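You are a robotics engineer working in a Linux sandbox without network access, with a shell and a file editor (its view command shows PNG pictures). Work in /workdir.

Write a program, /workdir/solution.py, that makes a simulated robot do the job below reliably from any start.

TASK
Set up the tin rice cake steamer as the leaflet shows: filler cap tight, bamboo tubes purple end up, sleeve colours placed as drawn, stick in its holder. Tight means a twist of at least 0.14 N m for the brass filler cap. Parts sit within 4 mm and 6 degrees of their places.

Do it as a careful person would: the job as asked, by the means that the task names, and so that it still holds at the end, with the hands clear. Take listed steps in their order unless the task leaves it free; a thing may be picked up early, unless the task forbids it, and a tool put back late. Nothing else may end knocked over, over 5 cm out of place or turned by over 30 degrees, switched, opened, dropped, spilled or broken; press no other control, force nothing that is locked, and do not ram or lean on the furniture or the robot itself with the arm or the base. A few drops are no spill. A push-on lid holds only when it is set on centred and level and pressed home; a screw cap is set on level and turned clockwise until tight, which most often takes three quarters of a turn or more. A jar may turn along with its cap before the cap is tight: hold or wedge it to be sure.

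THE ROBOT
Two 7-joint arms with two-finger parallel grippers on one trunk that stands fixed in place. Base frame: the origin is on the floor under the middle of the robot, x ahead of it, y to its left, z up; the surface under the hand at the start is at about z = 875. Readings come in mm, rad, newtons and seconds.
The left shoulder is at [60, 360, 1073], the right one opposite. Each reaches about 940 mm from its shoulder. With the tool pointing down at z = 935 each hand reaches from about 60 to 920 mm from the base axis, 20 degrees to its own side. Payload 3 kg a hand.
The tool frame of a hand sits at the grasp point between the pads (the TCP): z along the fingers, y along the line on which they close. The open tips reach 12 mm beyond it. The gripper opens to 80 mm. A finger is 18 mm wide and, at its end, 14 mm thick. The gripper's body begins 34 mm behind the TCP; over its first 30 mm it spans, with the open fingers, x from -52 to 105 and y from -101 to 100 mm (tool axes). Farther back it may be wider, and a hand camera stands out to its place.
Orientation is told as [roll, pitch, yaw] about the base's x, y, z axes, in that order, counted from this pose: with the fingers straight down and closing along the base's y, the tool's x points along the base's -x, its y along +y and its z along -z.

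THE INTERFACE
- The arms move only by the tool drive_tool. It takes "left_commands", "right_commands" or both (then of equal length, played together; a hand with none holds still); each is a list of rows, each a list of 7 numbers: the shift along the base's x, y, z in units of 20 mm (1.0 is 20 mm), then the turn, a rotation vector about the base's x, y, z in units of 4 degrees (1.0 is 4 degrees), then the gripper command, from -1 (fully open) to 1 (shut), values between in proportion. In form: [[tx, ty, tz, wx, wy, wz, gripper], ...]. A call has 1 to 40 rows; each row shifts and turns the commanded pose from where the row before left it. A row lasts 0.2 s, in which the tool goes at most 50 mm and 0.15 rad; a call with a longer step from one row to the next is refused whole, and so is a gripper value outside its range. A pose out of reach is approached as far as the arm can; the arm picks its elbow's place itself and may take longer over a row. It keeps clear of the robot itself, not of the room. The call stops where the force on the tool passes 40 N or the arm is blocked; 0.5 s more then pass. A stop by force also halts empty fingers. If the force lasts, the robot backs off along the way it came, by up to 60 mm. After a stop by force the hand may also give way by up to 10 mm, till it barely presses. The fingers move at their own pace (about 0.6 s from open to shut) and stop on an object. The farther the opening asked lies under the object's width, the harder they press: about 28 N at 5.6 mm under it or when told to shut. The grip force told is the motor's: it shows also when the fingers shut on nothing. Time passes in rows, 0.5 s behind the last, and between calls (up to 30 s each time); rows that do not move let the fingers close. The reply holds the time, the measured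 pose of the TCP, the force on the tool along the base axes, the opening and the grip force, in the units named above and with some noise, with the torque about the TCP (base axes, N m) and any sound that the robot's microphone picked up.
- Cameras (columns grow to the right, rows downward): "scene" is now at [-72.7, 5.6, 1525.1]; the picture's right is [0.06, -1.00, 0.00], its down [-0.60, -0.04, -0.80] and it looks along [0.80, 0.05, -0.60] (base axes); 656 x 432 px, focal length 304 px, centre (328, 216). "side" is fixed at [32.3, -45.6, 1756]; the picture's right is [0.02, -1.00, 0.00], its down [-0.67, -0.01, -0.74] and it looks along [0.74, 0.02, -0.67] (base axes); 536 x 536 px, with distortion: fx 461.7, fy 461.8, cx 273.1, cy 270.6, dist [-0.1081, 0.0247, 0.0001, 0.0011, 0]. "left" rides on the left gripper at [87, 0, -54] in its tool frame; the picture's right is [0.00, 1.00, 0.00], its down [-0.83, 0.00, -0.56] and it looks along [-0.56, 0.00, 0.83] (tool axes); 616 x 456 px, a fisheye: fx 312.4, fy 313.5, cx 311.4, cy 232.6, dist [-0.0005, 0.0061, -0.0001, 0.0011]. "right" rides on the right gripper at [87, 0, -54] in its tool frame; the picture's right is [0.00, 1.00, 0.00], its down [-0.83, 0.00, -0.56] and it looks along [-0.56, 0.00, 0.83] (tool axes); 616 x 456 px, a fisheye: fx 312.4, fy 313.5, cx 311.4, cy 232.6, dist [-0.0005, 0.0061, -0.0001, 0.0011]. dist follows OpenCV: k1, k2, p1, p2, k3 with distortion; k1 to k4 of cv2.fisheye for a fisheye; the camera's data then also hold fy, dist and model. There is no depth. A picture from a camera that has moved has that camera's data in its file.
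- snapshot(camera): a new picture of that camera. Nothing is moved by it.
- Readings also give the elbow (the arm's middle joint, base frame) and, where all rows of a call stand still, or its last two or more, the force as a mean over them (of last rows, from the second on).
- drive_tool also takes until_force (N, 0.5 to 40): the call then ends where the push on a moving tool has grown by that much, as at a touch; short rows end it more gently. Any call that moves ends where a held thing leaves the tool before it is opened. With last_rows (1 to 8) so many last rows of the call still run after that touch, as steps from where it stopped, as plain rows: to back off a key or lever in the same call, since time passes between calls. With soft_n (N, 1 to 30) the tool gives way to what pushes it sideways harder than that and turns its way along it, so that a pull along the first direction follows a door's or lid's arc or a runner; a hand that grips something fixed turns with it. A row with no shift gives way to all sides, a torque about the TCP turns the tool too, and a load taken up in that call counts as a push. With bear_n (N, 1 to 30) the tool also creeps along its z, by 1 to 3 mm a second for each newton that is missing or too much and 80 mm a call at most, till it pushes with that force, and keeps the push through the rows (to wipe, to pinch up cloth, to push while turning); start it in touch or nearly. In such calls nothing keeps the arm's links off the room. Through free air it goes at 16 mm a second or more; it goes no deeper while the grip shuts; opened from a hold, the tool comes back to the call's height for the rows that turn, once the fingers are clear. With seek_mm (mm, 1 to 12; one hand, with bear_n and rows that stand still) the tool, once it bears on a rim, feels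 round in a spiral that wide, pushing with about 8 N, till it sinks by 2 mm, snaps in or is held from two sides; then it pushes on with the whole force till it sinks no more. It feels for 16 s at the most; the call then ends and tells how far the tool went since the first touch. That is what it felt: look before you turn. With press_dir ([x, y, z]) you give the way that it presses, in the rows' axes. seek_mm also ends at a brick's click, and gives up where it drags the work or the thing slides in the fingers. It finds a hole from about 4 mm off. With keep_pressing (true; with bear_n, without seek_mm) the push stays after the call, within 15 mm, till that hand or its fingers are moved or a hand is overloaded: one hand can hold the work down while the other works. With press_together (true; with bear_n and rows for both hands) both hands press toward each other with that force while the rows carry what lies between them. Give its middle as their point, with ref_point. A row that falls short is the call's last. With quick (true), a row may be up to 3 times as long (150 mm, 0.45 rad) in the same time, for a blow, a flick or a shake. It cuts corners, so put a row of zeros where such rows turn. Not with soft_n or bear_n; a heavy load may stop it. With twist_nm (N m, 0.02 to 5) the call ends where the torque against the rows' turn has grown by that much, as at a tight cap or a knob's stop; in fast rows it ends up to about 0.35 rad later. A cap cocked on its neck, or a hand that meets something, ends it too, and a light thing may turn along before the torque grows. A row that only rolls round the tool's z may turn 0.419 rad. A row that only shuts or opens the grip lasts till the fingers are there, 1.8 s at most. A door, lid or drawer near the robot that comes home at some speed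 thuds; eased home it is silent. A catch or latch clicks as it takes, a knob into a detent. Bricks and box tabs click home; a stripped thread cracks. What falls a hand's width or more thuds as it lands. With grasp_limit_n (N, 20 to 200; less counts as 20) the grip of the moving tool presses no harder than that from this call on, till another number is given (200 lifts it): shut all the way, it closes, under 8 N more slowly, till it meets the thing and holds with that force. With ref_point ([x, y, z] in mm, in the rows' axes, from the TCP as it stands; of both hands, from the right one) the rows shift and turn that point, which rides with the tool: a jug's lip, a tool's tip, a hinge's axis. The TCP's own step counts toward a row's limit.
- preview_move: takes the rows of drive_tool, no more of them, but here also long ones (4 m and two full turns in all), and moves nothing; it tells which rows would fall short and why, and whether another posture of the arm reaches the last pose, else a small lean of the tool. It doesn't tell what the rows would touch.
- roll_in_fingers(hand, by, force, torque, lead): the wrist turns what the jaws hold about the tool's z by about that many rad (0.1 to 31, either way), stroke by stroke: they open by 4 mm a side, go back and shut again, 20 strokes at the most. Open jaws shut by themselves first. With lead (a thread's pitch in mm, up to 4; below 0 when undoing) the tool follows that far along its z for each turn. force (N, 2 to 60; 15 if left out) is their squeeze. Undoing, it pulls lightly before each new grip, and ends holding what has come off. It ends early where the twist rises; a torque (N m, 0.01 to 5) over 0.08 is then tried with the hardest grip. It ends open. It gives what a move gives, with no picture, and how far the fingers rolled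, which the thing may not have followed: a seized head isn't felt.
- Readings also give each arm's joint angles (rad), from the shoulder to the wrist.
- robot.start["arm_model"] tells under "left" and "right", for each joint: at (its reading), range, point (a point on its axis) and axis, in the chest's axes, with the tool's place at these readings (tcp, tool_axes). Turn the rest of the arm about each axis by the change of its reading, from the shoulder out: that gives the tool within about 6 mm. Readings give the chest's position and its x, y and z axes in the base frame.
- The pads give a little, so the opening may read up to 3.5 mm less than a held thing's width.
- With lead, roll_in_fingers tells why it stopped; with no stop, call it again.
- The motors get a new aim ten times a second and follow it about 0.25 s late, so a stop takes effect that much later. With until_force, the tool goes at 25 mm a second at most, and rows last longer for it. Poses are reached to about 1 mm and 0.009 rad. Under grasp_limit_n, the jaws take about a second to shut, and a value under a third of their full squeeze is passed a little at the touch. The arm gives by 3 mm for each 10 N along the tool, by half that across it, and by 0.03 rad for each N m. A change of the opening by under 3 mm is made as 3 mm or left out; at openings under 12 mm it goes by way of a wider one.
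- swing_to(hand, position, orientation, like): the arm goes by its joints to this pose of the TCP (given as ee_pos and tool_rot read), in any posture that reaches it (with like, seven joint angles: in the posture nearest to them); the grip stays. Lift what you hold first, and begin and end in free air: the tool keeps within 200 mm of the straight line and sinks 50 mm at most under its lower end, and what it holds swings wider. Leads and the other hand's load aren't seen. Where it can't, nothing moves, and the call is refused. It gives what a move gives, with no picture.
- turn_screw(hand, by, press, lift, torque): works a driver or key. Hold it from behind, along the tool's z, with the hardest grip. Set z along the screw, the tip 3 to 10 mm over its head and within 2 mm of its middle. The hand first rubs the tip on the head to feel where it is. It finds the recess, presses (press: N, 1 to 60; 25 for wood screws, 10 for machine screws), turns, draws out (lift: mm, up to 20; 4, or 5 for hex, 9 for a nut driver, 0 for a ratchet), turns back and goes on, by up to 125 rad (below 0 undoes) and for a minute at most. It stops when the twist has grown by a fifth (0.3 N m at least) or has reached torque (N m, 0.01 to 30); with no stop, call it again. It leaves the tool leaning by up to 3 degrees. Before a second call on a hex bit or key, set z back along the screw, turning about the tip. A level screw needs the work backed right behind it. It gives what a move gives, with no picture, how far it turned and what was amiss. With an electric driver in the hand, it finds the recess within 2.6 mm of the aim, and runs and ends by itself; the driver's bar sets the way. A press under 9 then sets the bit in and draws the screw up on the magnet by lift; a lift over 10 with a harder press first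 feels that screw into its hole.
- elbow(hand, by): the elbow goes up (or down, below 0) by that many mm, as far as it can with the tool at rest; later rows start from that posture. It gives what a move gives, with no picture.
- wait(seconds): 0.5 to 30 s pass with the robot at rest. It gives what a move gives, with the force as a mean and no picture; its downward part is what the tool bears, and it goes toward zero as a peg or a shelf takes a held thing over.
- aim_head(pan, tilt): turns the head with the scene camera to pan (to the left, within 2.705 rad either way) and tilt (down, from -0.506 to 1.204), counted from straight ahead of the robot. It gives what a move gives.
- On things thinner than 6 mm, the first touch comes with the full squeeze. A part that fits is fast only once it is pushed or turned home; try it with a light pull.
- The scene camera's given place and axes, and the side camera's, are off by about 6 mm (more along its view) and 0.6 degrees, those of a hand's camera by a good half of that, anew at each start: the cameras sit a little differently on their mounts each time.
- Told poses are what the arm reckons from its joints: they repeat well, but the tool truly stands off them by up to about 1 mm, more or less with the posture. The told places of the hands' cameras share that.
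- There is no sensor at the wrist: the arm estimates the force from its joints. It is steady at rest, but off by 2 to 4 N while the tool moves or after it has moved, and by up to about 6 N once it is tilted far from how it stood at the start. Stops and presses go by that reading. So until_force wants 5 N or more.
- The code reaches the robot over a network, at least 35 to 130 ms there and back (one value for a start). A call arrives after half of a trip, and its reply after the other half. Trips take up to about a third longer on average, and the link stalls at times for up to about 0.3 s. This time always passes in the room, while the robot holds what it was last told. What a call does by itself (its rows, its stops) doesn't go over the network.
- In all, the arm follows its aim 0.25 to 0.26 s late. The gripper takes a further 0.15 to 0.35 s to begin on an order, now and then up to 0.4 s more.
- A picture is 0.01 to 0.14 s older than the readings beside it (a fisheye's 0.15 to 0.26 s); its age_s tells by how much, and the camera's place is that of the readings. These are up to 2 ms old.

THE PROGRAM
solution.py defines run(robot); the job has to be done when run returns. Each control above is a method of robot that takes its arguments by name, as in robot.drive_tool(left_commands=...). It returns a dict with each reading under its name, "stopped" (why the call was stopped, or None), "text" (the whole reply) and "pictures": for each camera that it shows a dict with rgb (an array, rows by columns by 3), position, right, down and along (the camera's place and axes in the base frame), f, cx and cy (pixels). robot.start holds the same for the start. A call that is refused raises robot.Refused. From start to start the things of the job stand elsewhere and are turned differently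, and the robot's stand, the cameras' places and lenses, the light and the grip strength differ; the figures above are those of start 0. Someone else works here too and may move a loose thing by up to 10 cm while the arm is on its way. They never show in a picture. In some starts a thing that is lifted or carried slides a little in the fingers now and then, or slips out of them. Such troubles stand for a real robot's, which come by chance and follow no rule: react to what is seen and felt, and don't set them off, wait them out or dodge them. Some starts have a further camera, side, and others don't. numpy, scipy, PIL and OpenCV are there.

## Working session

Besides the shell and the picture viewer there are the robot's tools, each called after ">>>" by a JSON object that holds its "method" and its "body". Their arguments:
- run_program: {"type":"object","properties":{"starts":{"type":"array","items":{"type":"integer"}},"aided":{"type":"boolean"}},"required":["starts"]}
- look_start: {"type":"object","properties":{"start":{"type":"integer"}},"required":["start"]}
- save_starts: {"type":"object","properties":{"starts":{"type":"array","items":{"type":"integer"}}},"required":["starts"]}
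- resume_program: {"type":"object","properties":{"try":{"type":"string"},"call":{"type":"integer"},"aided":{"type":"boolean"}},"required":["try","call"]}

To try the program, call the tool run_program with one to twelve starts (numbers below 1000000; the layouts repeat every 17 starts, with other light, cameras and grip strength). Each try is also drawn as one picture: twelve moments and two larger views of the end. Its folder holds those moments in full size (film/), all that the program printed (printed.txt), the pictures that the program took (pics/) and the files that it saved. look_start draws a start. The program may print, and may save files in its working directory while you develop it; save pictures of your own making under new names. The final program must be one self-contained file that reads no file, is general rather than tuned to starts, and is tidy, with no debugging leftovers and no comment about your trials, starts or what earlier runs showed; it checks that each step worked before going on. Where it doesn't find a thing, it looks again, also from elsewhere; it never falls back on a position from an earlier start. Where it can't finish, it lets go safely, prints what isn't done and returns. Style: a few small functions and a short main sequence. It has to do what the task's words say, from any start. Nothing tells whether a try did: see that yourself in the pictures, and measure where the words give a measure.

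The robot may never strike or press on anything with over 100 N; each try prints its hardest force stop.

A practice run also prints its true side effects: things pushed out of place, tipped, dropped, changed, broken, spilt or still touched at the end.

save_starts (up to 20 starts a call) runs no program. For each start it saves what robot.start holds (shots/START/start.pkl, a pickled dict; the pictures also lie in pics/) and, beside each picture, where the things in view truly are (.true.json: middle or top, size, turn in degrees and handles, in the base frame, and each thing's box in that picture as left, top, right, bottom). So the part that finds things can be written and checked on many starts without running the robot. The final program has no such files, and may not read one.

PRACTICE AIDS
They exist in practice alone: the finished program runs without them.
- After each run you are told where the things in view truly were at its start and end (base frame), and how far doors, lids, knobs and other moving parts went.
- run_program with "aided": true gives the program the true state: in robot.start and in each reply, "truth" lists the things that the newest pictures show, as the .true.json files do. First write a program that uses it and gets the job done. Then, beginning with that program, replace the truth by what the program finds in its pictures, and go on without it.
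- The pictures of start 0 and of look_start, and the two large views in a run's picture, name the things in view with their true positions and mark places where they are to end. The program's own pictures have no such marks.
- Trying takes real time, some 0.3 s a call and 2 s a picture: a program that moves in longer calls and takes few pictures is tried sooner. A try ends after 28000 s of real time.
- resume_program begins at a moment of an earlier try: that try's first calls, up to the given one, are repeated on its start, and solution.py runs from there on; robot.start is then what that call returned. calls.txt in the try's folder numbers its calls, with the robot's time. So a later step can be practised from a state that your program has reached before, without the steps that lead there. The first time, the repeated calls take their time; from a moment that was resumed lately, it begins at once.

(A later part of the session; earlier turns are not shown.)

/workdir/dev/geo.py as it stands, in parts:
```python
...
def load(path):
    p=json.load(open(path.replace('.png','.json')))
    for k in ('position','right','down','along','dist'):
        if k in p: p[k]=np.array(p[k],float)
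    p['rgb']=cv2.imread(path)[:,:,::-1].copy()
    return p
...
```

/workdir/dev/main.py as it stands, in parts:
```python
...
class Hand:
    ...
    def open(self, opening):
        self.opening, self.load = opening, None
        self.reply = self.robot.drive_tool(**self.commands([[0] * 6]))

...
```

```bash
cd /workdir; for s in 84 85; do echo == $s; sed -n '/STEP put on the cap/,/STEP tighten/p' runs/050_start$s/out.txt | grep "CHOOSE\|GAP\|MISHAP\|^put\|PREVIEW" | cut -c1-170; done; sed -n '/STEP put in the yellow/,$p' runs/050_start85/out.txt | grep "CHOOSE\|STEP" | cut -c1-120
```

```text
== 84
   CHOOSE right [ 641.9 -262.4  944.8] [49.5 30. ] room 11.8 stretch 440
   CHOOSE right [745.9 -10.7 944.9] [26.9 30.1] room 19.2 stretch 593
   CHOOSE right [ 642.3 -198.4  945.5] [45.5 20. ] room 10.0 stretch 471
   CHOOSE right [746.1  47.7 945.2] [50.7 20. ] room 8.2 stretch 654
   CHOOSE right [ 644.7 -316.   907.7] [ 4.3 12. ] room 19.1 stretch 464
  MISHAP choose: there is no room for the right hand
put on the cap: there is no room for the right hand
   CHOOSE right [ 644.7 -316.6  908.8] [ 4.2 12. ] room 20.2 stretch 464
   CHOOSE right [665.7   3.  909.5] [30.9 12.2] room 16.6 stretch 581
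   CHOOSE left [666.3   3.3 908. ] [-20.5  12. ] room 13.9 stretch 580
   CHOOSE left [ 759.8  235.5 1016.5] [-90.   11.8] room 12.3 stretch 637
== 85
   CHOOSE right [ 705.5 -259.   944.7] [48.9 30. ] room 12.4 stretch 502
   CHOOSE right [798.   -4.6 946.1] [25.6 30.3] room 22.5 stretch 641
   CHOOSE right [ 702.9 -194.9  945.1] [54.4 20. ] room 12.3 stretch 536
   CHOOSE right [797.  -66.5 944.6] [-48.3  19.9] room 9.1 stretch 693
   CHOOSE right [ 710.2 -312.8  907.8] [ 4.2 12. ] room 19.2 stretch 529
   CHOOSE right [ 749.5 -236.7  908.4] [-9.9 12. ] room 2.3 stretch 578
   CHOOSE right [797.3 -67.3 945. ] [-48.3  20. ] room 10.0 stretch 694
   CHOOSE right [ 702.8 -195.1  945.6] [54.4 19.8] room 12.3 stretch 535
   CHOOSE right [797.4  -5.8 945. ] [25.7 20. ] room 21.6 stretch 671
   CHOOSE right [ 705.2 -258.1  945.2] [48.9 19.6] room 10.7 stretch 525
  GAP [ 749.6 -237.1  881. ] -9.0
put on the cap: hemmed in on purpose
   CHOOSE right [ 704.5 -259.5  945. ] [48.9 20. ] room 11.4 stretch 525
   CHOOSE right [796.5  -4.8 945.8] [25.6 20.2] room 22.9 stretch 669
   CHOOSE right [ 701.8 -195.3  945. ] [54.4 20. ] room 13.0 stretch 535
   CHOOSE right [796.8  54.3 945.4] [49.3 20.3] room 8.8 stretch 700
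   CHOOSE right [ 701.2 -130.8  945.2] [19.7 20. ] room 40.6 stretch 536
   CHOOSE right [797.3 -66.6 945.2] [-48.3  19.5] room 8.0 stretch 693
   CHOOSE right [ 749.6 -237.1  908. ] [10.1 24. ] room 13.8 stretch 538
   CHOOSE right [718.7  10.3 907.5] [19.3 23.7] room 13.7 stretch 594
   CHOOSE left [717.5   9.3 908. ] [-18.1  12. ] room 16.9 stretch 622
   CHOOSE left [ 789.4  247.6 1016.6] [-98.8  11.8] room 12.5 stretch 671
STEP put in the yellow sleeve 877.3 cpu 58
   CHOOSE right [797.7 -65.4 945. ] [51.8 20. ] room 13.8 stretch 657
   CHOOSE right [717.2   9.3 945.3] [29.3 20. ] room 32.1 stretch 607
   CHOOSE left [716.1   9.1 945. ] [-38.1  20. ] room 19.1 stretch 599
   CHOOSE left [ 760.8  293.6 1109.4] [-75.4  20. ] room 11.5 stretch 677
STEP put in the blue sleeve 955.2 cpu 62
   CHOOSE right [798.7  -6.6 945. ] [55.6 20. ] room 15.5 stretch 682
   CHOOSE right [716.4   9.9 944.9] [29.3 19.9] room 37.2 stretch 606
   CHOOSE left [716.6   8.5 945. ] [-28.2  20. ] room 12.0 stretch 599
   CHOOSE left [ 748.6  204.8 1109. ] [67.2 19.9] room 14.1 stretch 691
STEP put in the red sleeve 1026.8 cpu 65
   CHOOSE left [797.5  53.2 944.9] [-22.6  20. ] room 17.0 stretch 652
   CHOOSE left [ 684.   256.5 1108.6] [-9.4 19.9] room 34.6 stretch 566
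STEP put in the stick 1078.1 cpu 67
   CHOOSE right [ 808.6 -314.2 1039.1] [ 3.5 28. ] room 110.8 stretch 599
   CHOOSE right [ 664.5  184.6 1057.3] [42. 28.] room 29.6 stretch 669
```

```bash
cd /workdir; cp dev/main.py solution.py; cp dev/main.py dev/main_051.py
```

```text
(no output)
```

>>> {"method": "run_program", "body": {"starts": [101,102,103,104,105,106,107,108,109,110,111,112], "aided": false}}

```text
start 101: the program ran to its end; ended at 508 s after 315 calls; force stops 0; side effects: none; picture: runs/051_start101/film.png
truly, at the start (base frame, mm): tin steamer boiler middle [703.0, 236.0, 935.0], turned -87.0 degrees; tin nozzle lid middle [690.0, -12.0, 898.0], turned -55.0 degrees; bamboo tube middle [745.0, -163.0, 956.0], turned -90.0 degrees; cloth grip sleeve middle [642.0, -199.0, 916.0], turned -90.0 degrees; bamboo tube middle [745.0, -219.0, 956.0], turned -90.0 degrees; cloth grip sleeve middle [642.0, -263.0, 916.0], turned -90.0 degrees; bamboo tube middle [745.0, -275.0, 956.0], turned -90.0 degrees; cloth grip sleeve middle [642.0, -135.0, 916.0], turned -90.0 degrees; push stick middle [743.0, -321.0, 969.0], turned -90.0 degrees; brass filler cap middle [645.0, -317.0, 897.0], turned -90.0 degrees; steamer parts tray middle [690.0, -130.0, 892.0], turned -90.0 degrees; ice block middle [861.0, 188.0, 896.0], turned -180.0 degrees; ice block middle [885.0, 140.0, 896.0], turned -180.0 degrees; ice tub middle [885.0, 165.0, 890.0], turned -180.0 degrees; melamine bowl middle [885.0, 325.0, 903.0], turned -180.0 degrees; drinking glass middle [860.0, -185.0, 918.0], turned -180.0 degrees
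truly, at the end (base frame, mm): tin steamer boiler middle [719.0, 209.0, 935.0], turned -106.0 degrees; tin nozzle lid middle [694.0, 37.0, 936.0], turned -125.0 degrees; bamboo tube middle [745.0, -163.0, 956.0], turned -90.0 degrees; cloth grip sleeve middle [642.0, -199.0, 916.0], turned -90.0 degrees; bamboo tube middle [745.0, -219.0, 956.0], turned -90.0 degrees; cloth grip sleeve middle [642.0, -263.0, 916.0], turned -90.0 degrees; bamboo tube middle [745.0, -275.0, 956.0], turned -90.0 degrees; cloth grip sleeve middle [642.0, -135.0, 916.0], turned -90.0 degrees; push stick middle [745.0, -321.0, 968.0], turned -90.0 degrees; brass filler cap middle [645.0, -317.0, 897.0], turned -90.0 degrees; steamer leaflet middle [676.0, 613.0, 1008.0], turned -96.0 degrees; steamer parts tray middle [690.0, -130.0, 892.0], turned -90.0 degrees
truly, parts that move: bowl cabinet left drawer slides from 0 (shut) to 328 (open) mm: 0 at the start, 0 to 0 on the way, 0 at the end; ice crusher lid turns from 0 (shut) to 110 (open) degrees: -0 at the start, -0 to -0 on the way, -0 at the end; bowl cabinet right drawer slides from 0 (shut) to 328 (open) mm: 0 at the start, 0 to 0 on the way, 0 at the end
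put on the lid: it slipped out of the fingers
put on the lid: the boiler is not where it was
While putting it back: it came down on something
put on the lid: the boiler has moved
While searching: the right arm did not get through
While searching: the right hand cannot look there
put on the lid: cannot find the lid
While searching: the right arm did not get through
While searching: the right hand cannot look there
put on the lid: cannot find the lid
While searching: the right arm did not get through
While searching: the right hand cannot look there
put on the lid: cannot find the lid
While searching: the right arm did not get through
While searching: the right hand cannot look there
put on the lid: cannot find the lid
While searching: the right arm did not get through
While searching: the right hand cannot look there
put on the lid: cannot find the lid
Not done: put on the lid, and all that follows it.

start 102: the program ran to its end; ended at 868 s after 491 calls; force stops 0; side effects: none; picture: runs/051_start102/film.png
truly, at the start (base frame, mm): tin steamer boiler middle [735.0, 253.0, 935.0], turned -95.0 degrees; tin nozzle lid middle [743.0, -6.0, 898.0], turned -53.0 degrees; bamboo tube middle [803.0, -155.0, 956.0], turned -88.0 degrees; cloth grip sleeve middle [701.0, -194.0, 916.0], turned -88.0 degrees; bamboo tube middle [805.0, -211.0, 956.0], turned -88.0 degrees; cloth grip sleeve middle [703.0, -258.0, 916.0], turned -88.0 degrees; bamboo tube middle [807.0, -267.0, 956.0], turned -88.0 degrees; cloth grip sleeve middle [699.0, -130.0, 916.0], turned -88.0 degrees; push stick middle [807.0, -313.0, 969.0], turned -88.0 degrees; brass filler cap middle [708.0, -312.0, 897.0], turned -88.0 degrees
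truly, at the end (base frame, mm): tin steamer boiler middle [736.0, 253.0, 935.0], turned -95.0 degrees; tin nozzle lid middle [736.0, 254.0, 990.0], turned -96.0 degrees; bamboo tube middle [761.0, 297.0, 1058.0], turned 17.0 degrees; cloth grip sleeve middle [686.0, 259.0, 1042.0], turned -55.0 degrees; bamboo tube middle [752.0, 206.0, 1058.0], turned 15.0 degrees; cloth grip sleeve middle [753.0, 206.0, 1042.0], turned 29.0 degrees; bamboo tube middle [685.0, 260.0, 1058.0], turned 23.0 degrees; cloth grip sleeve middle [762.0, 297.0, 1042.0], turned -57.0 degrees; push stick middle [667.0, 186.0, 986.0], turned -50.0 degrees; brass filler cap middle [791.0, 248.0, 1000.0], turned 176.0 degrees; steamer leaflet middle [733.0, 616.0, 1008.0], turned -90.0 degrees
truly, parts that move: bowl cabinet left drawer slides from 0 (shut) to 328 (open) mm: 0 at the start, 0 to 0 on the way, 0 at the end; baking cabinet right drawer slides from 0 (shut) to 328 (open) mm: 0 at the start, 0 to 0 on the way, 0 at the end; bowl cabinet right drawer slides from 0 (shut) to 328 (open) mm: 0 at the start, 0 to 0 on the way, 0 at the end; ice crusher lid turns from 0 (shut) to 110 (open) degrees: -0 at the start, -0 to -0 on the way, -0 at the end
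The steamer is set up.

start 103: the program ran to its end; ended at 929 s after 515 calls; force stops 0; side effects: none; picture: runs/051_start103/film.png
truly, at the start (base frame, mm): tin steamer boiler middle [737.0, 242.0, 935.0], turned -86.0 degrees; tin nozzle lid middle [742.0, -6.0, 898.0], turned -54.0 degrees; bamboo tube middle [801.0, -156.0, 956.0], turned -89.0 degrees; cloth grip sleeve middle [698.0, -195.0, 916.0], turned -89.0 degrees; bamboo tube middle [802.0, -212.0, 956.0], turned -89.0 degrees; cloth grip sleeve middle [700.0, -259.0, 916.0], turned -89.0 degrees; bamboo tube middle [803.0, -268.0, 956.0], turned -89.0 degrees; cloth grip sleeve middle [697.0, -131.0, 916.0], turned -89.0 degrees; push stick middle [802.0, -314.0, 969.0], turned -89.0 degrees; brass filler cap middle [704.0, -312.0, 897.0], turned -89.0 degrees; steamer parts tray middle [745.0, -124.0, 892.0], turned -89.0 degrees
truly, at the end (base frame, mm): tin steamer boiler middle [737.0, 242.0, 935.0], turned -87.0 degrees; tin nozzle lid middle [737.0, 241.0, 990.0], turned -88.0 degrees; bamboo tube middle [756.0, 287.0, 1058.0], turned 17.0 degrees; cloth grip sleeve middle [687.0, 238.0, 1042.0], turned -38.0 degrees; bamboo tube middle [760.0, 197.0, 1058.0], turned 24.0 degrees; cloth grip sleeve middle [760.0, 197.0, 1042.0], turned -109.0 degrees; bamboo tube middle [687.0, 238.0, 1058.0], turned 20.0 degrees; cloth grip sleeve middle [757.0, 286.0, 1042.0], turned -95.0 degrees; push stick middle [679.0, 165.0, 986.0], turned -52.0 degrees; brass filler cap middle [792.0, 244.0, 1000.0], turned 165.0 degrees; steamer leaflet middle [727.0, 605.0, 1008.0], turned -91.0 degrees
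truly, parts that move: bowl cabinet left drawer slides from 0 (shut) to 328 (open) mm: 0 at the start, 0 to 0 on the way, 0 at the end; baking cabinet right drawer slides from 0 (shut) to 328 (open) mm: 0 at the start, 0 to 0 on the way, 0 at the end; bowl cabinet right drawer slides from 0 (shut) to 328 (open) mm: 0 at the start, 0 to 0 on the way, 0 at the end; ice crusher lid turns from 0 (shut) to 110 (open) degrees: -0 at the start, -0 to -0 on the way, -0 at the end
put in the yellow sleeve: it is no longer there
The steamer is set up.

start 104: the program ran to its end; ended at 882 s after 492 calls; force stops 0; side effects: none; picture: runs/051_start104/film.png
truly, at the start (base frame, mm): tin steamer boiler middle [662.0, 239.0, 935.0], turned -90.0 degrees; tin nozzle lid middle [688.0, -7.0, 898.0], turned -53.0 degrees; bamboo tube middle [748.0, -157.0, 956.0], turned -88.0 degrees; cloth grip sleeve middle [647.0, -196.0, 916.0], turned -88.0 degrees; bamboo tube middle [750.0, -213.0, 956.0], turned -88.0 degrees; cloth grip sleeve middle [649.0, -260.0, 916.0], turned -88.0 degrees; bamboo tube middle [752.0, -269.0, 956.0], turned -88.0 degrees; cloth grip sleeve middle [644.0, -132.0, 916.0], turned -88.0 degrees; push stick middle [752.0, -315.0, 969.0], turned -88.0 degrees; brass filler cap middle [653.0, -314.0, 897.0], turned -88.0 degrees; steamer parts tray middle [692.0, -125.0, 892.0], turned -88.0 degrees; ice block middle [861.0, 188.0, 896.0], turned -180.0 degrees
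truly, at the end (base frame, mm): tin steamer boiler middle [661.0, 237.0, 935.0], turned -91.0 degrees; tin nozzle lid middle [660.0, 237.0, 990.0], turned -90.0 degrees; bamboo tube middle [681.0, 283.0, 1058.0], turned 9.0 degrees; cloth grip sleeve middle [609.0, 237.0, 1042.0], turned -45.0 degrees; bamboo tube middle [680.0, 191.0, 1058.0], turned 26.0 degrees; cloth grip sleeve middle [680.0, 192.0, 1042.0], turned -61.0 degrees; bamboo tube middle [609.0, 238.0, 1058.0], turned 24.0 degrees; cloth grip sleeve middle [682.0, 282.0, 1042.0], turned -35.0 degrees; push stick middle [597.0, 165.0, 986.0], turned -48.0 degrees; brass filler cap middle [716.0, 236.0, 1000.0], turned -172.0 degrees; steamer leaflet middle [682.0, 610.0, 1008.0], turned -93.0 degrees; steamer parts tray middle [692.0, -125.0, 892.0], turned -88.0 degrees
truly, parts that move: bowl cabinet left drawer slides from 0 (shut) to 328 (open) mm: 0 at the start, 0 to 0 on the way, 0 at the end; baking cabinet right drawer slides from 0 (shut) to 328 (open) mm: 0 at the start, 0 to 0 on the way, 0 at the end; bowl cabinet right drawer slides from 0 (shut) to 328 (open) mm: 0 at the start, 0 to 0 on the way, 0 at the end; ice crusher lid turns from 0 (shut) to 110 (open) degrees: -0 at the start, -0 to -0 on the way, -0 at the end
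The steamer is set up.

start 105: the program ran to its end; ended at 856 s after 488 calls; force stops 0; side effects: none; picture: runs/051_start105/film.png
truly, at the start (base frame, mm): tin steamer boiler middle [738.0, 192.0, 935.0], turned -85.0 degrees; tin nozzle lid middle [740.0, -62.0, 898.0], turned -55.0 degrees; bamboo tube middle [795.0, -213.0, 956.0], turned -90.0 degrees; cloth grip sleeve middle [692.0, -249.0, 916.0], turned -90.0 degrees; bamboo tube middle [795.0, -269.0, 956.0], turned -90.0 degrees; cloth grip sleeve middle [692.0, -313.0, 916.0], turned -90.0 degrees; bamboo tube middle [795.0, -325.0, 956.0], turned -90.0 degrees; cloth grip sleeve middle [692.0, -185.0, 916.0], turned -90.0 degrees; push stick middle [793.0, -371.0, 969.0], turned -90.0 degrees; brass filler cap middle [695.0, -367.0, 897.0], turned -90.0 degrees; steamer parts tray middle [740.0, -180.0, 892.0], turned -90.0 degrees
truly, at the end (base frame, mm): tin steamer boiler middle [740.0, 191.0, 935.0], turned -87.0 degrees; tin nozzle lid middle [739.0, 190.0, 990.0], turned -88.0 degrees; bamboo tube middle [758.0, 236.0, 1058.0], turned 5.0 degrees; cloth grip sleeve middle [688.0, 188.0, 1042.0], turned -48.0 degrees; bamboo tube middle [762.0, 146.0, 1058.0], turned 23.0 degrees; cloth grip sleeve middle [761.0, 146.0, 1042.0], turned -79.0 degrees; bamboo tube middle [689.0, 189.0, 1058.0], turned 19.0 degrees; cloth grip sleeve middle [758.0, 237.0, 1042.0], turned -48.0 degrees; push stick middle [682.0, 114.0, 986.0], turned -52.0 degrees; brass filler cap middle [795.0, 194.0, 1000.0], turned 174.0 degrees; steamer leaflet middle [744.0, 567.0, 1008.0], turned -92.0 degrees; steamer parts tray middle [740.0, -180.0, 892.0], turned -90.0 degrees
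truly, parts that move: bowl cabinet left drawer slides from 0 (shut) to 328 (open) mm: 0 at the start, 0 to 0 on the way, 0 at the end; ice crusher lid turns from 0 (shut) to 110 (open) degrees: -0 at the start, -0 to -0 on the way, -0 at the end; bowl cabinet right drawer slides from 0 (shut) to 328 (open) mm: 0 at the start, 0 to 0 on the way, 0 at the end
The steamer is set up.

start 106: the program ran to its end; ended at 874 s after 492 calls; force stops 0; side effects: none; picture: runs/051_start106/film.png
truly, at the start (base frame, mm): tin steamer boiler middle [670.0, 188.0, 935.0], turned -83.0 degrees; tin nozzle lid middle [688.0, -63.0, 898.0], turned -58.0 degrees; bamboo tube middle [736.0, -216.0, 956.0], turned -93.0 degrees; cloth grip sleeve middle [631.0, -247.0, 916.0], turned -93.0 degrees; bamboo tube middle [733.0, -272.0, 956.0], turned -93.0 degrees; cloth grip sleeve middle [628.0, -311.0, 916.0], turned -93.0 degrees; bamboo tube middle [730.0, -328.0, 956.0], turned -93.0 degrees; cloth grip sleeve middle [634.0, -183.0, 916.0], turned -93.0 degrees; push stick middle [726.0, -374.0, 969.0], turned -93.0 degrees; brass filler cap middle [628.0, -365.0, 897.0], turned -93.0 degrees; steamer parts tray middle [682.0, -181.0, 892.0], turned -93.0 degrees; ice block middle [861.0, 138.0, 896.0], turned -180.0 degrees; ice block middle [885.0, 90.0, 896.0], turned -180.0 degrees; ice tub middle [885.0, 115.0, 890.0], turned -180.0 degrees; drinking glass middle [860.0, -235.0, 918.0], turned -180.0 degrees; melamine bowl middle [885.0, 275.0, 903.0], turned -180.0 degrees
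truly, at the end (base frame, mm): tin steamer boiler middle [671.0, 187.0, 935.0], turned -85.0 degrees; tin nozzle lid middle [670.0, 186.0, 990.0], turned -85.0 degrees; bamboo tube middle [687.0, 233.0, 1058.0], turned 5.0 degrees; cloth grip sleeve middle [622.0, 181.0, 1042.0], turned -49.0 degrees; bamboo tube middle [696.0, 143.0, 1058.0], turned -27.0 degrees; cloth grip sleeve middle [696.0, 143.0, 1042.0], turned -55.0 degrees; bamboo tube middle [621.0, 182.0, 1058.0], turned 18.0 degrees; cloth grip sleeve middle [687.0, 234.0, 1042.0], turned -31.0 degrees; push stick middle [615.0, 108.0, 986.0], turned -52.0 degrees; brass filler cap middle [726.0, 192.0, 1000.0], turned -167.0 degrees; steamer leaflet middle [678.0, 578.0, 1008.0], turned -87.0 degrees; steamer parts tray middle [682.0, -181.0, 892.0], turned -93.0 degrees
truly, parts that move: bowl cabinet left drawer slides from 0 (shut) to 328 (open) mm: 0 at the start, 0 to 0 on the way, 0 at the end; bowl cabinet right drawer slides from 0 (shut) to 328 (open) mm: 0 at the start, 0 to 0 on the way, 0 at the end
The steamer is set up.

start 107: the program ran to its end; ended at 890 s after 520 calls; force stops 0; side effects: none; picture: runs/051_start107/film.png
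truly, at the start (base frame, mm): tin steamer boiler middle [696.0, 241.0, 935.0], turned -87.0 degrees; tin nozzle lid middle [698.0, -4.0, 898.0], turned -59.0 degrees; bamboo tube middle [741.0, -159.0, 956.0], turned -94.0 degrees; cloth grip sleeve middle [635.0, -187.0, 916.0], turned -94.0 degrees; bamboo tube middle [737.0, -215.0, 956.0], turned -94.0 degrees; cloth grip sleeve middle [630.0, -251.0, 916.0], turned -94.0 degrees; bamboo tube middle [732.0, -271.0, 956.0], turned -94.0 degrees; cloth grip sleeve middle [640.0, -123.0, 916.0], turned -94.0 degrees; push stick middle [727.0, -317.0, 969.0], turned -94.0 degrees; brass filler cap middle [629.0, -305.0, 897.0], turned -94.0 degrees; ice block middle [861.0, 188.0, 896.0], turned 180.0 degrees; ice block middle [885.0, 140.0, 896.0], turned 180.0 degrees; ice tub middle [885.0, 165.0, 890.0], turned 180.0 degrees; ice block middle [909.0, 188.0, 896.0], turned 180.0 degrees; steamer parts tray middle [689.0, -122.0, 892.0], turned -94.0 degrees
truly, at the end (base frame, mm): tin steamer boiler middle [695.0, 240.0, 935.0], turned -89.0 degrees; tin nozzle lid middle [694.0, 240.0, 990.0], turned -90.0 degrees; bamboo tube middle [715.0, 285.0, 1058.0], turned 13.0 degrees; cloth grip sleeve middle [645.0, 240.0, 1042.0], turned -41.0 degrees; bamboo tube middle [715.0, 195.0, 1058.0], turned 30.0 degrees; cloth grip sleeve middle [716.0, 196.0, 1042.0], turned -48.0 degrees; bamboo tube middle [644.0, 240.0, 1058.0], turned 17.0 degrees; cloth grip sleeve middle [716.0, 285.0, 1042.0], turned -22.0 degrees; push stick middle [633.0, 168.0, 987.0], turned -56.0 degrees; brass filler cap middle [750.0, 241.0, 1000.0], turned -171.0 degrees; steamer leaflet middle [683.0, 603.0, 1008.0], turned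 -87.0 degrees; steamer parts tray middle [689.0, -122.0, 892.0], turned -94.0 degrees
truly, parts that move: bowl cabinet left drawer slides from 0 (shut) to 328 (open) mm: 0 at the start, 0 to 0 on the way, 0 at the end; ice crusher lid turns from 0 (shut) to 110 (open) degrees: -0 at the start, -0 to -0 on the way, -0 at the end; bowl cabinet right drawer slides from 0 (shut) to 328 (open) mm: 0 at the start, 0 to 0 on the way, 0 at the end
The steamer is set up.

start 108: the program ran to its end; ended at 869 s after 493 calls; force stops 0; side effects: none; picture: runs/051_start108/film.png
truly, at the start (base frame, mm): tin steamer boiler middle [657.0, 251.0, 935.0], turned -91.0 degrees; tin nozzle lid middle [698.0, -4.0, 898.0], turned -59.0 degrees; bamboo tube middle [743.0, -159.0, 956.0], turned -94.0 degrees; cloth grip sleeve middle [637.0, -188.0, 916.0], turned -94.0 degrees; bamboo tube middle [739.0, -215.0, 956.0], turned -94.0 degrees; cloth grip sleeve middle [633.0, -252.0, 916.0], turned -94.0 degrees; bamboo tube middle [735.0, -271.0, 956.0], turned -94.0 degrees; cloth grip sleeve middle [642.0, -124.0, 916.0], turned -94.0 degrees; push stick middle [730.0, -317.0, 969.0], turned -94.0 degrees; brass filler cap middle [632.0, -306.0, 897.0], turned -94.0 degrees; steamer parts tray middle [690.0, -122.0, 892.0], turned -94.0 degrees; drinking glass middle [860.0, -185.0, 918.0], turned -180.0 degrees
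truly, at the end (base frame, mm): tin steamer boiler middle [659.0, 250.0, 935.0], turned -92.0 degrees; tin nozzle lid middle [658.0, 251.0, 990.0], turned -93.0 degrees; bamboo tube middle [681.0, 295.0, 1058.0], turned 14.0 degrees; cloth grip sleeve middle [607.0, 254.0, 1042.0], turned -60.0 degrees; bamboo tube middle [676.0, 205.0, 1058.0], turned 10.0 degrees; cloth grip sleeve middle [676.0, 205.0, 1042.0], turned 2.0 degrees; bamboo tube middle [607.0, 254.0, 1058.0], turned 18.0 degrees; cloth grip sleeve middle [681.0, 295.0, 1042.0], turned -52.0 degrees; push stick middle [593.0, 180.0, 986.0], turned -52.0 degrees; brass filler cap middle [713.0, 248.0, 1000.0], turned 171.0 degrees; steamer leaflet middle [674.0, 617.0, 1008.0], turned -92.0 degrees; steamer parts tray middle [690.0, -122.0, 892.0], turned -94.0 degrees
truly, parts that move: bowl cabinet left drawer slides from 0 (shut) to 328 (open) mm: 0 at the start, 0 to 0 on the way, 0 at the end; bowl cabinet right drawer slides from 0 (shut) to 328 (open) mm: 0 at the start, 0 to 0 on the way, 0 at the end; ice crusher lid turns from 0 (shut) to 110 (open) degrees: -0 at the start, -0 to -0 on the way, -0 at the end
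The steamer is set up.

start 109: the program ran to its end; ended at 909 s after 526 calls; force stops 0; side effects: none; picture: runs/051_start109/film.png
truly, at the start (base frame, mm): tin steamer boiler middle [686.0, 253.0, 935.0], turned -96.0 degrees; tin nozzle lid middle [683.0, -9.0, 898.0], turned -57.0 degrees; bamboo tube middle [733.0, -161.0, 956.0], turned -92.0 degrees; cloth grip sleeve middle [629.0, -194.0, 916.0], turned -92.0 degrees; bamboo tube middle [732.0, -217.0, 956.0], turned -92.0 degrees; cloth grip sleeve middle [627.0, -258.0, 916.0], turned -92.0 degrees; bamboo tube middle [730.0, -273.0, 956.0], turned -92.0 degrees; cloth grip sleeve middle [631.0, -130.0, 916.0], turned -92.0 degrees; push stick middle [727.0, -319.0, 969.0], turned -92.0 degrees; brass filler cap middle [629.0, -312.0, 897.0], turned -92.0 degrees; ice block middle [861.0, 188.0, 896.0], turned -180.0 degrees; ice block middle [885.0, 140.0, 896.0], turned -180.0 degrees; ice tub middle [885.0, 165.0, 890.0], turned -180.0 degrees; ice block middle [909.0, 188.0, 896.0], turned -180.0 degrees; melamine bowl middle [885.0, 325.0, 903.0], turned -180.0 degrees; steamer parts tray middle [679.0, -126.0, 892.0], turned -92.0 degrees
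truly, at the end (base frame, mm): tin steamer boiler middle [687.0, 251.0, 935.0], turned -98.0 degrees; tin nozzle lid middle [686.0, 251.0, 990.0], turned -99.0 degrees; bamboo tube middle [714.0, 293.0, 1058.0], turned 17.0 degrees; cloth grip sleeve middle [637.0, 260.0, 1042.0], turned -55.0 degrees; bamboo tube middle [700.0, 204.0, 1058.0], turned 14.0 degrees; cloth grip sleeve middle [700.0, 203.0, 1042.0], turned 81.0 degrees; bamboo tube middle [636.0, 259.0, 1058.0], turned 22.0 degrees; cloth grip sleeve middle [714.0, 293.0, 1042.0], turned -54.0 degrees; push stick middle [618.0, 188.0, 987.0], turned -51.0 degrees; brass filler cap middle [742.0, 244.0, 1000.0], turned 164.0 degrees; steamer leaflet middle [676.0, 608.0, 1008.0], turned -87.0 degrees; steamer parts tray middle [679.0, -126.0, 892.0], turned -92.0 degrees
truly, parts that move: bowl cabinet left drawer slides from 0 (shut) to 328 (open) mm: 0 at the start, 0 to 0 on the way, 0 at the end; baking cabinet right drawer slides from 0 (shut) to 328 (open) mm: 0 at the start, 0 to 0 on the way, 0 at the end; bowl cabinet right drawer slides from 0 (shut) to 328 (open) mm: 0 at the start, 0 to 0 on the way, 0 at the end; ice crusher lid turns from 0 (shut) to 110 (open) degrees: -0 at the start, -0 to -0 on the way, -0 at the end
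put in the yellow sleeve: it is no longer there
The steamer is set up.

start 110: the program ran to its end; ended at 858 s after 489 calls; force stops 0; side effects: none; picture: runs/051_start110/film.png
truly, at the start (base frame, mm): tin steamer boiler middle [688.0, 307.0, 935.0], turned -89.0 degrees; tin nozzle lid middle [679.0, 39.0, 898.0], turned -54.0 degrees; bamboo tube middle [738.0, -111.0, 956.0], turned -89.0 degrees; cloth grip sleeve middle [636.0, -149.0, 916.0], turned -89.0 degrees; bamboo tube middle [739.0, -167.0, 956.0], turned -89.0 degrees; cloth grip sleeve middle [637.0, -213.0, 916.0], turned -89.0 degrees; bamboo tube middle [740.0, -223.0, 956.0], turned -89.0 degrees; cloth grip sleeve middle [634.0, -85.0, 916.0], turned -89.0 degrees; push stick middle [740.0, -269.0, 969.0], turned -89.0 degrees; brass filler cap middle [641.0, -267.0, 897.0], turned -89.0 degrees; steamer parts tray middle [682.0, -79.0, 892.0], turned -89.0 degrees; ice block middle [861.0, 238.0, 896.0], turned 180.0 degrees; drinking glass middle [860.0, -135.0, 918.0], turned 180.0 degrees; ice block middle [885.0, 190.0, 896.0], turned 180.0 degrees; ice tub middle [885.0, 215.0, 890.0], turned 180.0 degrees; melamine bowl middle [885.0, 375.0, 903.0], turned 180.0 degrees
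truly, at the end (base frame, mm): tin steamer boiler middle [689.0, 305.0, 935.0], turned -90.0 degrees; tin nozzle lid middle [688.0, 305.0, 990.0], turned -89.0 degrees; bamboo tube middle [708.0, 351.0, 1058.0], turned 23.0 degrees; cloth grip sleeve middle [637.0, 305.0, 1042.0], turned -51.0 degrees; bamboo tube middle [710.0, 260.0, 1058.0], turned 19.0 degrees; cloth grip sleeve middle [710.0, 260.0, 1042.0], turned 7.0 degrees; bamboo tube middle [637.0, 305.0, 1058.0], turned 27.0 degrees; cloth grip sleeve middle [709.0, 351.0, 1042.0], turned -53.0 degrees; push stick middle [627.0, 232.0, 986.0], turned -50.0 degrees; brass filler cap middle [744.0, 306.0, 1000.0], turned 179.0 degrees; steamer leaflet middle [698.0, 658.0, 1008.0], turned -90.0 degrees
truly, parts that move: bowl cabinet left drawer slides from 0 (shut) to 328 (open) mm: 0 at the start, 0 to 0 on the way, 0 at the end; bowl cabinet right drawer slides from 0 (shut) to 328 (open) mm: 0 at the start, 0 to 0 on the way, 0 at the end; ice crusher lid turns from 0 (shut) to 110 (open) degrees: -0 at the start, -0 to -0 on the way, -0 at the end
The steamer is set up.

start 111: the program ran to its end; ended at 862 s after 494 calls; force stops 0; side effects: none; picture: runs/051_start111/film.png
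truly, at the start (base frame, mm): tin steamer boiler middle [669.0, 194.0, 935.0], turned -94.0 degrees; tin nozzle lid middle [678.0, -62.0, 898.0], turned -56.0 degrees; bamboo tube middle [730.0, -214.0, 956.0], turned -91.0 degrees; cloth grip sleeve middle [627.0, -248.0, 916.0], turned -91.0 degrees; bamboo tube middle [729.0, -270.0, 956.0], turned -91.0 degrees; cloth grip sleeve middle [625.0, -312.0, 916.0], turned -91.0 degrees; bamboo tube middle [728.0, -326.0, 956.0], turned -91.0 degrees; cloth grip sleeve middle [628.0, -184.0, 916.0], turned -91.0 degrees; push stick middle [726.0, -373.0, 969.0], turned -91.0 degrees; brass filler cap middle [627.0, -366.0, 897.0], turned -91.0 degrees; steamer parts tray middle [676.0, -180.0, 892.0], turned -91.0 degrees
truly, at the end (base frame, mm): tin steamer boiler middle [670.0, 193.0, 935.0], turned -95.0 degrees; tin nozzle lid middle [670.0, 193.0, 990.0], turned -95.0 degrees; bamboo tube middle [695.0, 236.0, 1058.0], turned 8.0 degrees; cloth grip sleeve middle [620.0, 197.0, 1042.0], turned -47.0 degrees; bamboo tube middle [687.0, 146.0, 1058.0], turned 25.0 degrees; cloth grip sleeve middle [688.0, 146.0, 1042.0], turned 8.0 degrees; bamboo tube middle [620.0, 197.0, 1058.0], turned 22.0 degrees; cloth grip sleeve middle [695.0, 236.0, 1042.0], turned -38.0 degrees; push stick middle [602.0, 125.0, 986.0], turned -48.0 degrees; brass filler cap middle [725.0, 188.0, 1000.0], turned -173.0 degrees; steamer leaflet middle [674.0, 540.0, 1008.0], turned -87.0 degrees; steamer parts tray middle [676.0, -180.0, 892.0], turned -91.0 degrees
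truly, parts that move: bowl cabinet left drawer slides from 0 (shut) to 328 (open) mm: 0 at the start, 0 to 0 on the way, 0 at the end; bowl cabinet right drawer slides from 0 (shut) to 328 (open) mm: 0 at the start, 0 to 0 on the way, 0 at the end
The steamer is set up.

start 112: the program ran to its end; ended at 856 s after 494 calls; force stops 0; side effects: none; picture: runs/051_start112/film.png
truly, at the start (base frame, mm): tin steamer boiler middle [682.0, 203.0, 935.0], turned -95.0 degrees; tin nozzle lid middle [686.0, -53.0, 898.0], turned -57.0 degrees; bamboo tube middle [736.0, -206.0, 956.0], turned -92.0 degrees; cloth grip sleeve middle [632.0, -239.0, 916.0], turned -92.0 degrees; bamboo tube middle [735.0, -262.0, 956.0], turned -92.0 degrees; cloth grip sleeve middle [630.0, -303.0, 916.0], turned -92.0 degrees; bamboo tube middle [733.0, -318.0, 956.0], turned -92.0 degrees; cloth grip sleeve middle [634.0, -175.0, 916.0], turned -92.0 degrees; push stick middle [729.0, -364.0, 969.0], turned -92.0 degrees; brass filler cap middle [632.0, -357.0, 897.0], turned -92.0 degrees; steamer parts tray middle [682.0, -171.0, 892.0], turned -92.0 degrees; ice block middle [861.0, 138.0, 896.0], turned -180.0 degrees; ice block middle [885.0, 90.0, 896.0], turned -180.0 degrees; ice tub middle [885.0, 115.0, 890.0], turned -180.0 degrees; ice block middle [909.0, 138.0, 896.0], turned -180.0 degrees; melamine bowl middle [885.0, 275.0, 903.0], turned -180.0 degrees
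truly, at the end (base frame, mm): tin steamer boiler middle [683.0, 201.0, 935.0], turned -97.0 degrees; tin nozzle lid middle [682.0, 202.0, 990.0], turned -97.0 degrees; bamboo tube middle [707.0, 245.0, 1058.0], turned 7.0 degrees; cloth grip sleeve middle [631.0, 208.0, 1042.0], turned -58.0 degrees; bamboo tube middle [697.0, 155.0, 1058.0], turned 13.0 degrees; cloth grip sleeve middle [697.0, 155.0, 1042.0], turned -54.0 degrees; bamboo tube middle [631.0, 208.0, 1058.0], turned 22.0 degrees; cloth grip sleeve middle [708.0, 245.0, 1042.0], turned -39.0 degrees; push stick middle [613.0, 135.0, 986.0], turned -50.0 degrees; brass filler cap middle [737.0, 195.0, 1000.0], turned -175.0 degrees; steamer leaflet middle [678.0, 562.0, 1008.0], turned -86.0 degrees; steamer parts tray middle [683.0, -171.0, 892.0], turned -92.0 degrees
truly, parts that move: bowl cabinet left drawer slides from 0 (shut) to 328 (open) mm: 0 at the start, 0 to 0 on the way, 0 at the end; bowl cabinet right drawer slides from 0 (shut) to 328 (open) mm: 0 at the start, 0 to 0 on the way, 0 at the end; ice crusher lid turns from 0 (shut) to 110 (open) degrees: -0 at the start, -0 to -0 on the way, -0 at the end
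The steamer is set up.
```

```bash
cd /workdir; ls runs/051_start101 runs/051_start101/film; sed -n 50,135p runs/051_start101/calls.txt | tr '\n' ';'; dev/py - <<'EOF'
import glob,json,numpy as np
for f in sorted(glob.glob('/workdir/runs/051_start101/pics/*.json'))[:36]:
    j=json.load(open(f)); print(f.split('/')[-1],np.round(j['position']),np.round(j['along'],2))
EOF
```

```text
runs/051_start101:
calls.txt
film
film.png
pics
printed.txt
solution.py

runs/051_start101/film:
00_0s.png
01_43s.png
02_73s.png
03_90s.png
04_114s.png
05_146s.png
06_185s.png
07_230s.png
08_285s.png
09_339s.png
10_423s.png
11_508s.png
50 91.2 s snapshot;51 94.9 s drive_tool;52 97.3 s drive_tool;53 98.0 s drive_tool;54 98.1 s snapshot;55 101.1 s drive_tool;56 101.2 s preview_move;57 102.5 s drive_tool;58 106.7 s drive_tool;59 106.8 s snapshot;60 108.3 s drive_tool;61 110.8 s drive_tool;62 112.5 s drive_tool;63 114.5 s drive_tool;64 114.5 s snapshot;65 114.7 s preview_move;66 116.2 s drive_tool;67 117.5 s drive_tool;68 119.6 s wait;69 120.7 s drive_tool;70 123.9 s drive_tool;71 124.6 s drive_tool;72 129.4 s drive_tool;73 131.2 s drive_tool;74 131.2 s snapshot;75 135.5 s drive_tool;76 136.3 s drive_tool;77 136.3 s snapshot;78 140.0 s drive_tool;79 142.6 s drive_tool;80 143.3 s drive_tool;81 143.4 s snapshot;82 146.4 s drive_tool;83 149.8 s drive_tool;84 150.6 s drive_tool;85 150.6 s snapshot;86 152.5 s drive_tool;87 153.3 s drive_tool;88 153.3 s snapshot;89 156.1 s preview_move;90 157.2 s drive_tool;91 160.8 s drive_tool;92 160.9 s snapshot;93 162.4 s drive_tool;94 165.0 s drive_tool;95 166.7 s drive_tool;96 168.6 s drive_tool;97 168.7 s snapshot;98 168.9 s preview_move;99 172.6 s drive_tool;100 174.9 s drive_tool;101 177.1 s drive_tool;102 177.1 s snapshot;103 179.1 s drive_tool;104 181.2 s drive_tool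;105 182.7 s drive_tool;106 185.4 s drive_tool;107 186.8 s drive_tool;108 188.9 s drive_tool;109 189.0 s snapshot;110 191.3 s wait;111 193.5 s drive_tool;112 195.9 s drive_tool;113 199.2 s drive_tool;114 200.4 s drive_tool;115 201.8 s drive_tool;116 202.8 s drive_tool;117 204.3 s drive_tool;118 205.4 s drive_tool;119 206.8 s drive_tool;120 207.8 s drive_tool;121 209.4 s drive_tool;122 210.5 s drive_tool;123 211.9 s drive_tool;124 212.9 s drive_tool;125 214.4 s drive_tool;126 215.5 s drive_tool;127 216.9 s drive_tool;128 217.8 s drive_tool;129 219.4 s drive_tool;130 220.6 s drive_tool;131 221.7 s drive_tool;132 224.8 s drive_tool;133 225.6 s drive_tool;134 228.4 s drive_tool;135 229.6 s drive_tool;000_left.json [ 513.  215. 1236.] [ 0.56 -0.   -0.83]
000_right.json [ 460. -305. 1217.] [ 0.56 -0.   -0.83]
000_scene.json [ 683.  411. 2080.] [ 0.08 -0.2  -0.98]
000_side.json [1176. 1106. 1354.] [-0.4  -0.83 -0.4 ]
004_left.json [ 548.  229. 1261.] [ 0.56 -0.   -0.83]
008_left.json [ 548.  328. 1260.] [ 0.56 -0.   -0.83]
013_right.json [ 549. -229. 1262.] [ 0.56 -0.   -0.83]
017_right.json [ 548. -130. 1261.] [ 0.56 -0.   -0.83]
021_right.json [ 681. -110. 1132.] [ 0.06  0.55 -0.83]
024_right.json [ 576.  -75. 1215.] [ 0.49  0.27 -0.83]
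028_right.json [ 603.   33. 1132.] [ 0.5  -0.25 -0.83]
031_right.json [ 630.  -20. 1039.] [ 0.55  0.08 -0.83]
036_left.json [ 598.  -54. 1129.] [ 0.51  0.24 -0.83]
040_left.json [ 574.   55. 1212.] [ 0.49 -0.29 -0.82]
043_left.json [ 683.   88. 1131.] [ 0.04 -0.56 -0.83]
047_left.json [ 651.   36. 1039.] [ 0.35 -0.43 -0.83]
053_left.json [ 505.  447. 1061.] [ 0.81 -0.   -0.59]
057_left.json [ 614.  183. 1224.] [ 0.49  0.28 -0.83]
061_left.json [ 668.  326. 1224.] [ 0.19 -0.52 -0.83]
066_right.json [ 546. -210. 1253.] [ 0.56 -0.   -0.83]
072_left.json [596.  36. 999.] [ 0.4  -0.57 -0.72]
079_left.json [595.  36. 989.] [ 0.39 -0.57 -0.72]
091_left.json [ 617.  185. 1224.] [ 0.49  0.28 -0.83]
095_left.json [ 670.  329. 1224.] [ 0.19 -0.53 -0.83]
099_right.json [ 551. -196. 1252.] [ 0.56 -0.   -0.83]
104_left.json [ 593.   64. 1260.] [ 0.56 -0.01 -0.83]
107_left.json [ 593.  164. 1260.] [ 0.56 -0.   -0.83]
112_left.json [ 620.  -39. 1000.] [ 0.21  0.66 -0.72]
118_left.json [620. -38. 993.] [ 0.21  0.66 -0.72]
124_left.json [ 703.  228. 1078.] [-0.03  0.66 -0.75]
132_left.json [ 702.  232. 1077.] [-0.03  0.68 -0.74]
163_left.json [ 618.  184. 1224.] [ 0.48  0.29 -0.83]
166_left.json [ 670.  329. 1224.] [ 0.2  -0.53 -0.83]
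169_left.json [ 553.  185. 1260.] [ 0.56  0.01 -0.83]
173_left.json [ 553.  284. 1261.] [ 0.56  0.01 -0.83]
179_left.json [ 635.  159. 1224.] [ 0.48  0.28 -0.83]
```

View /workdir/runs/051_start101/film.png

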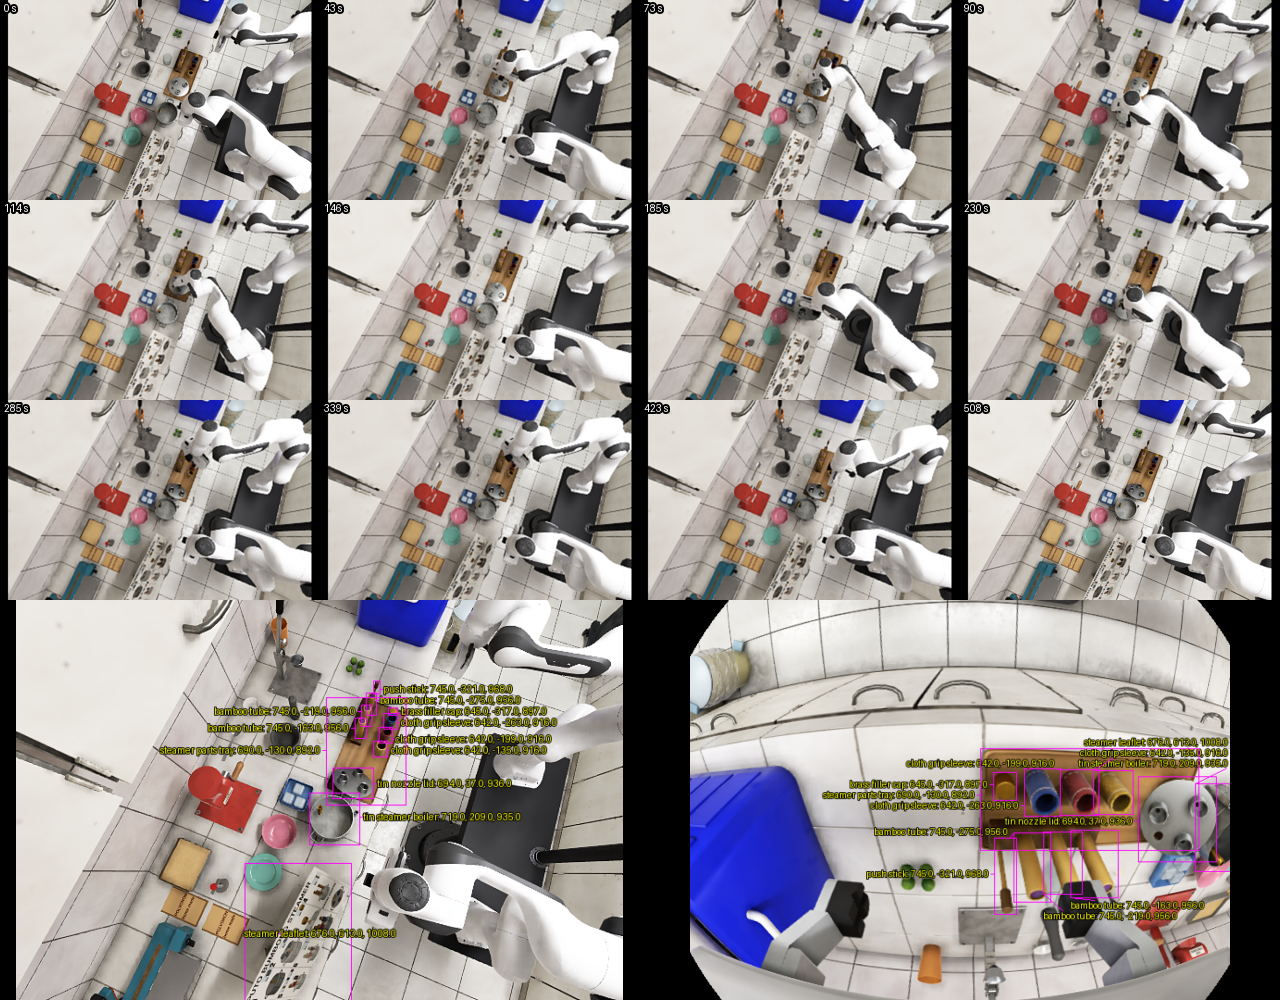

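```bash
cd /workdir; dev/py - <<'EOF'
import cv2,numpy as np
n=['079_left','091_left','104_left','112_left','118_left','124_left','132_left','163_left','173_left']
ims=[cv2.putText(cv2.rotate(cv2.imread(f'/workdir/runs/051_start101/pics/{k}.png'),cv2.ROTATE_180),k,(5,25),0,.8,(0,255,255),2) for k in n]
cv2.imwrite('/tmp/v.png',cv2.resize(np.vstack([np.hstack(ims[i:i+3]) for i in (0,3,6)]),None,fx=.9,fy=.9,interpolation=cv2.INTER_AREA))
EOF
```

```text
(no output)
```

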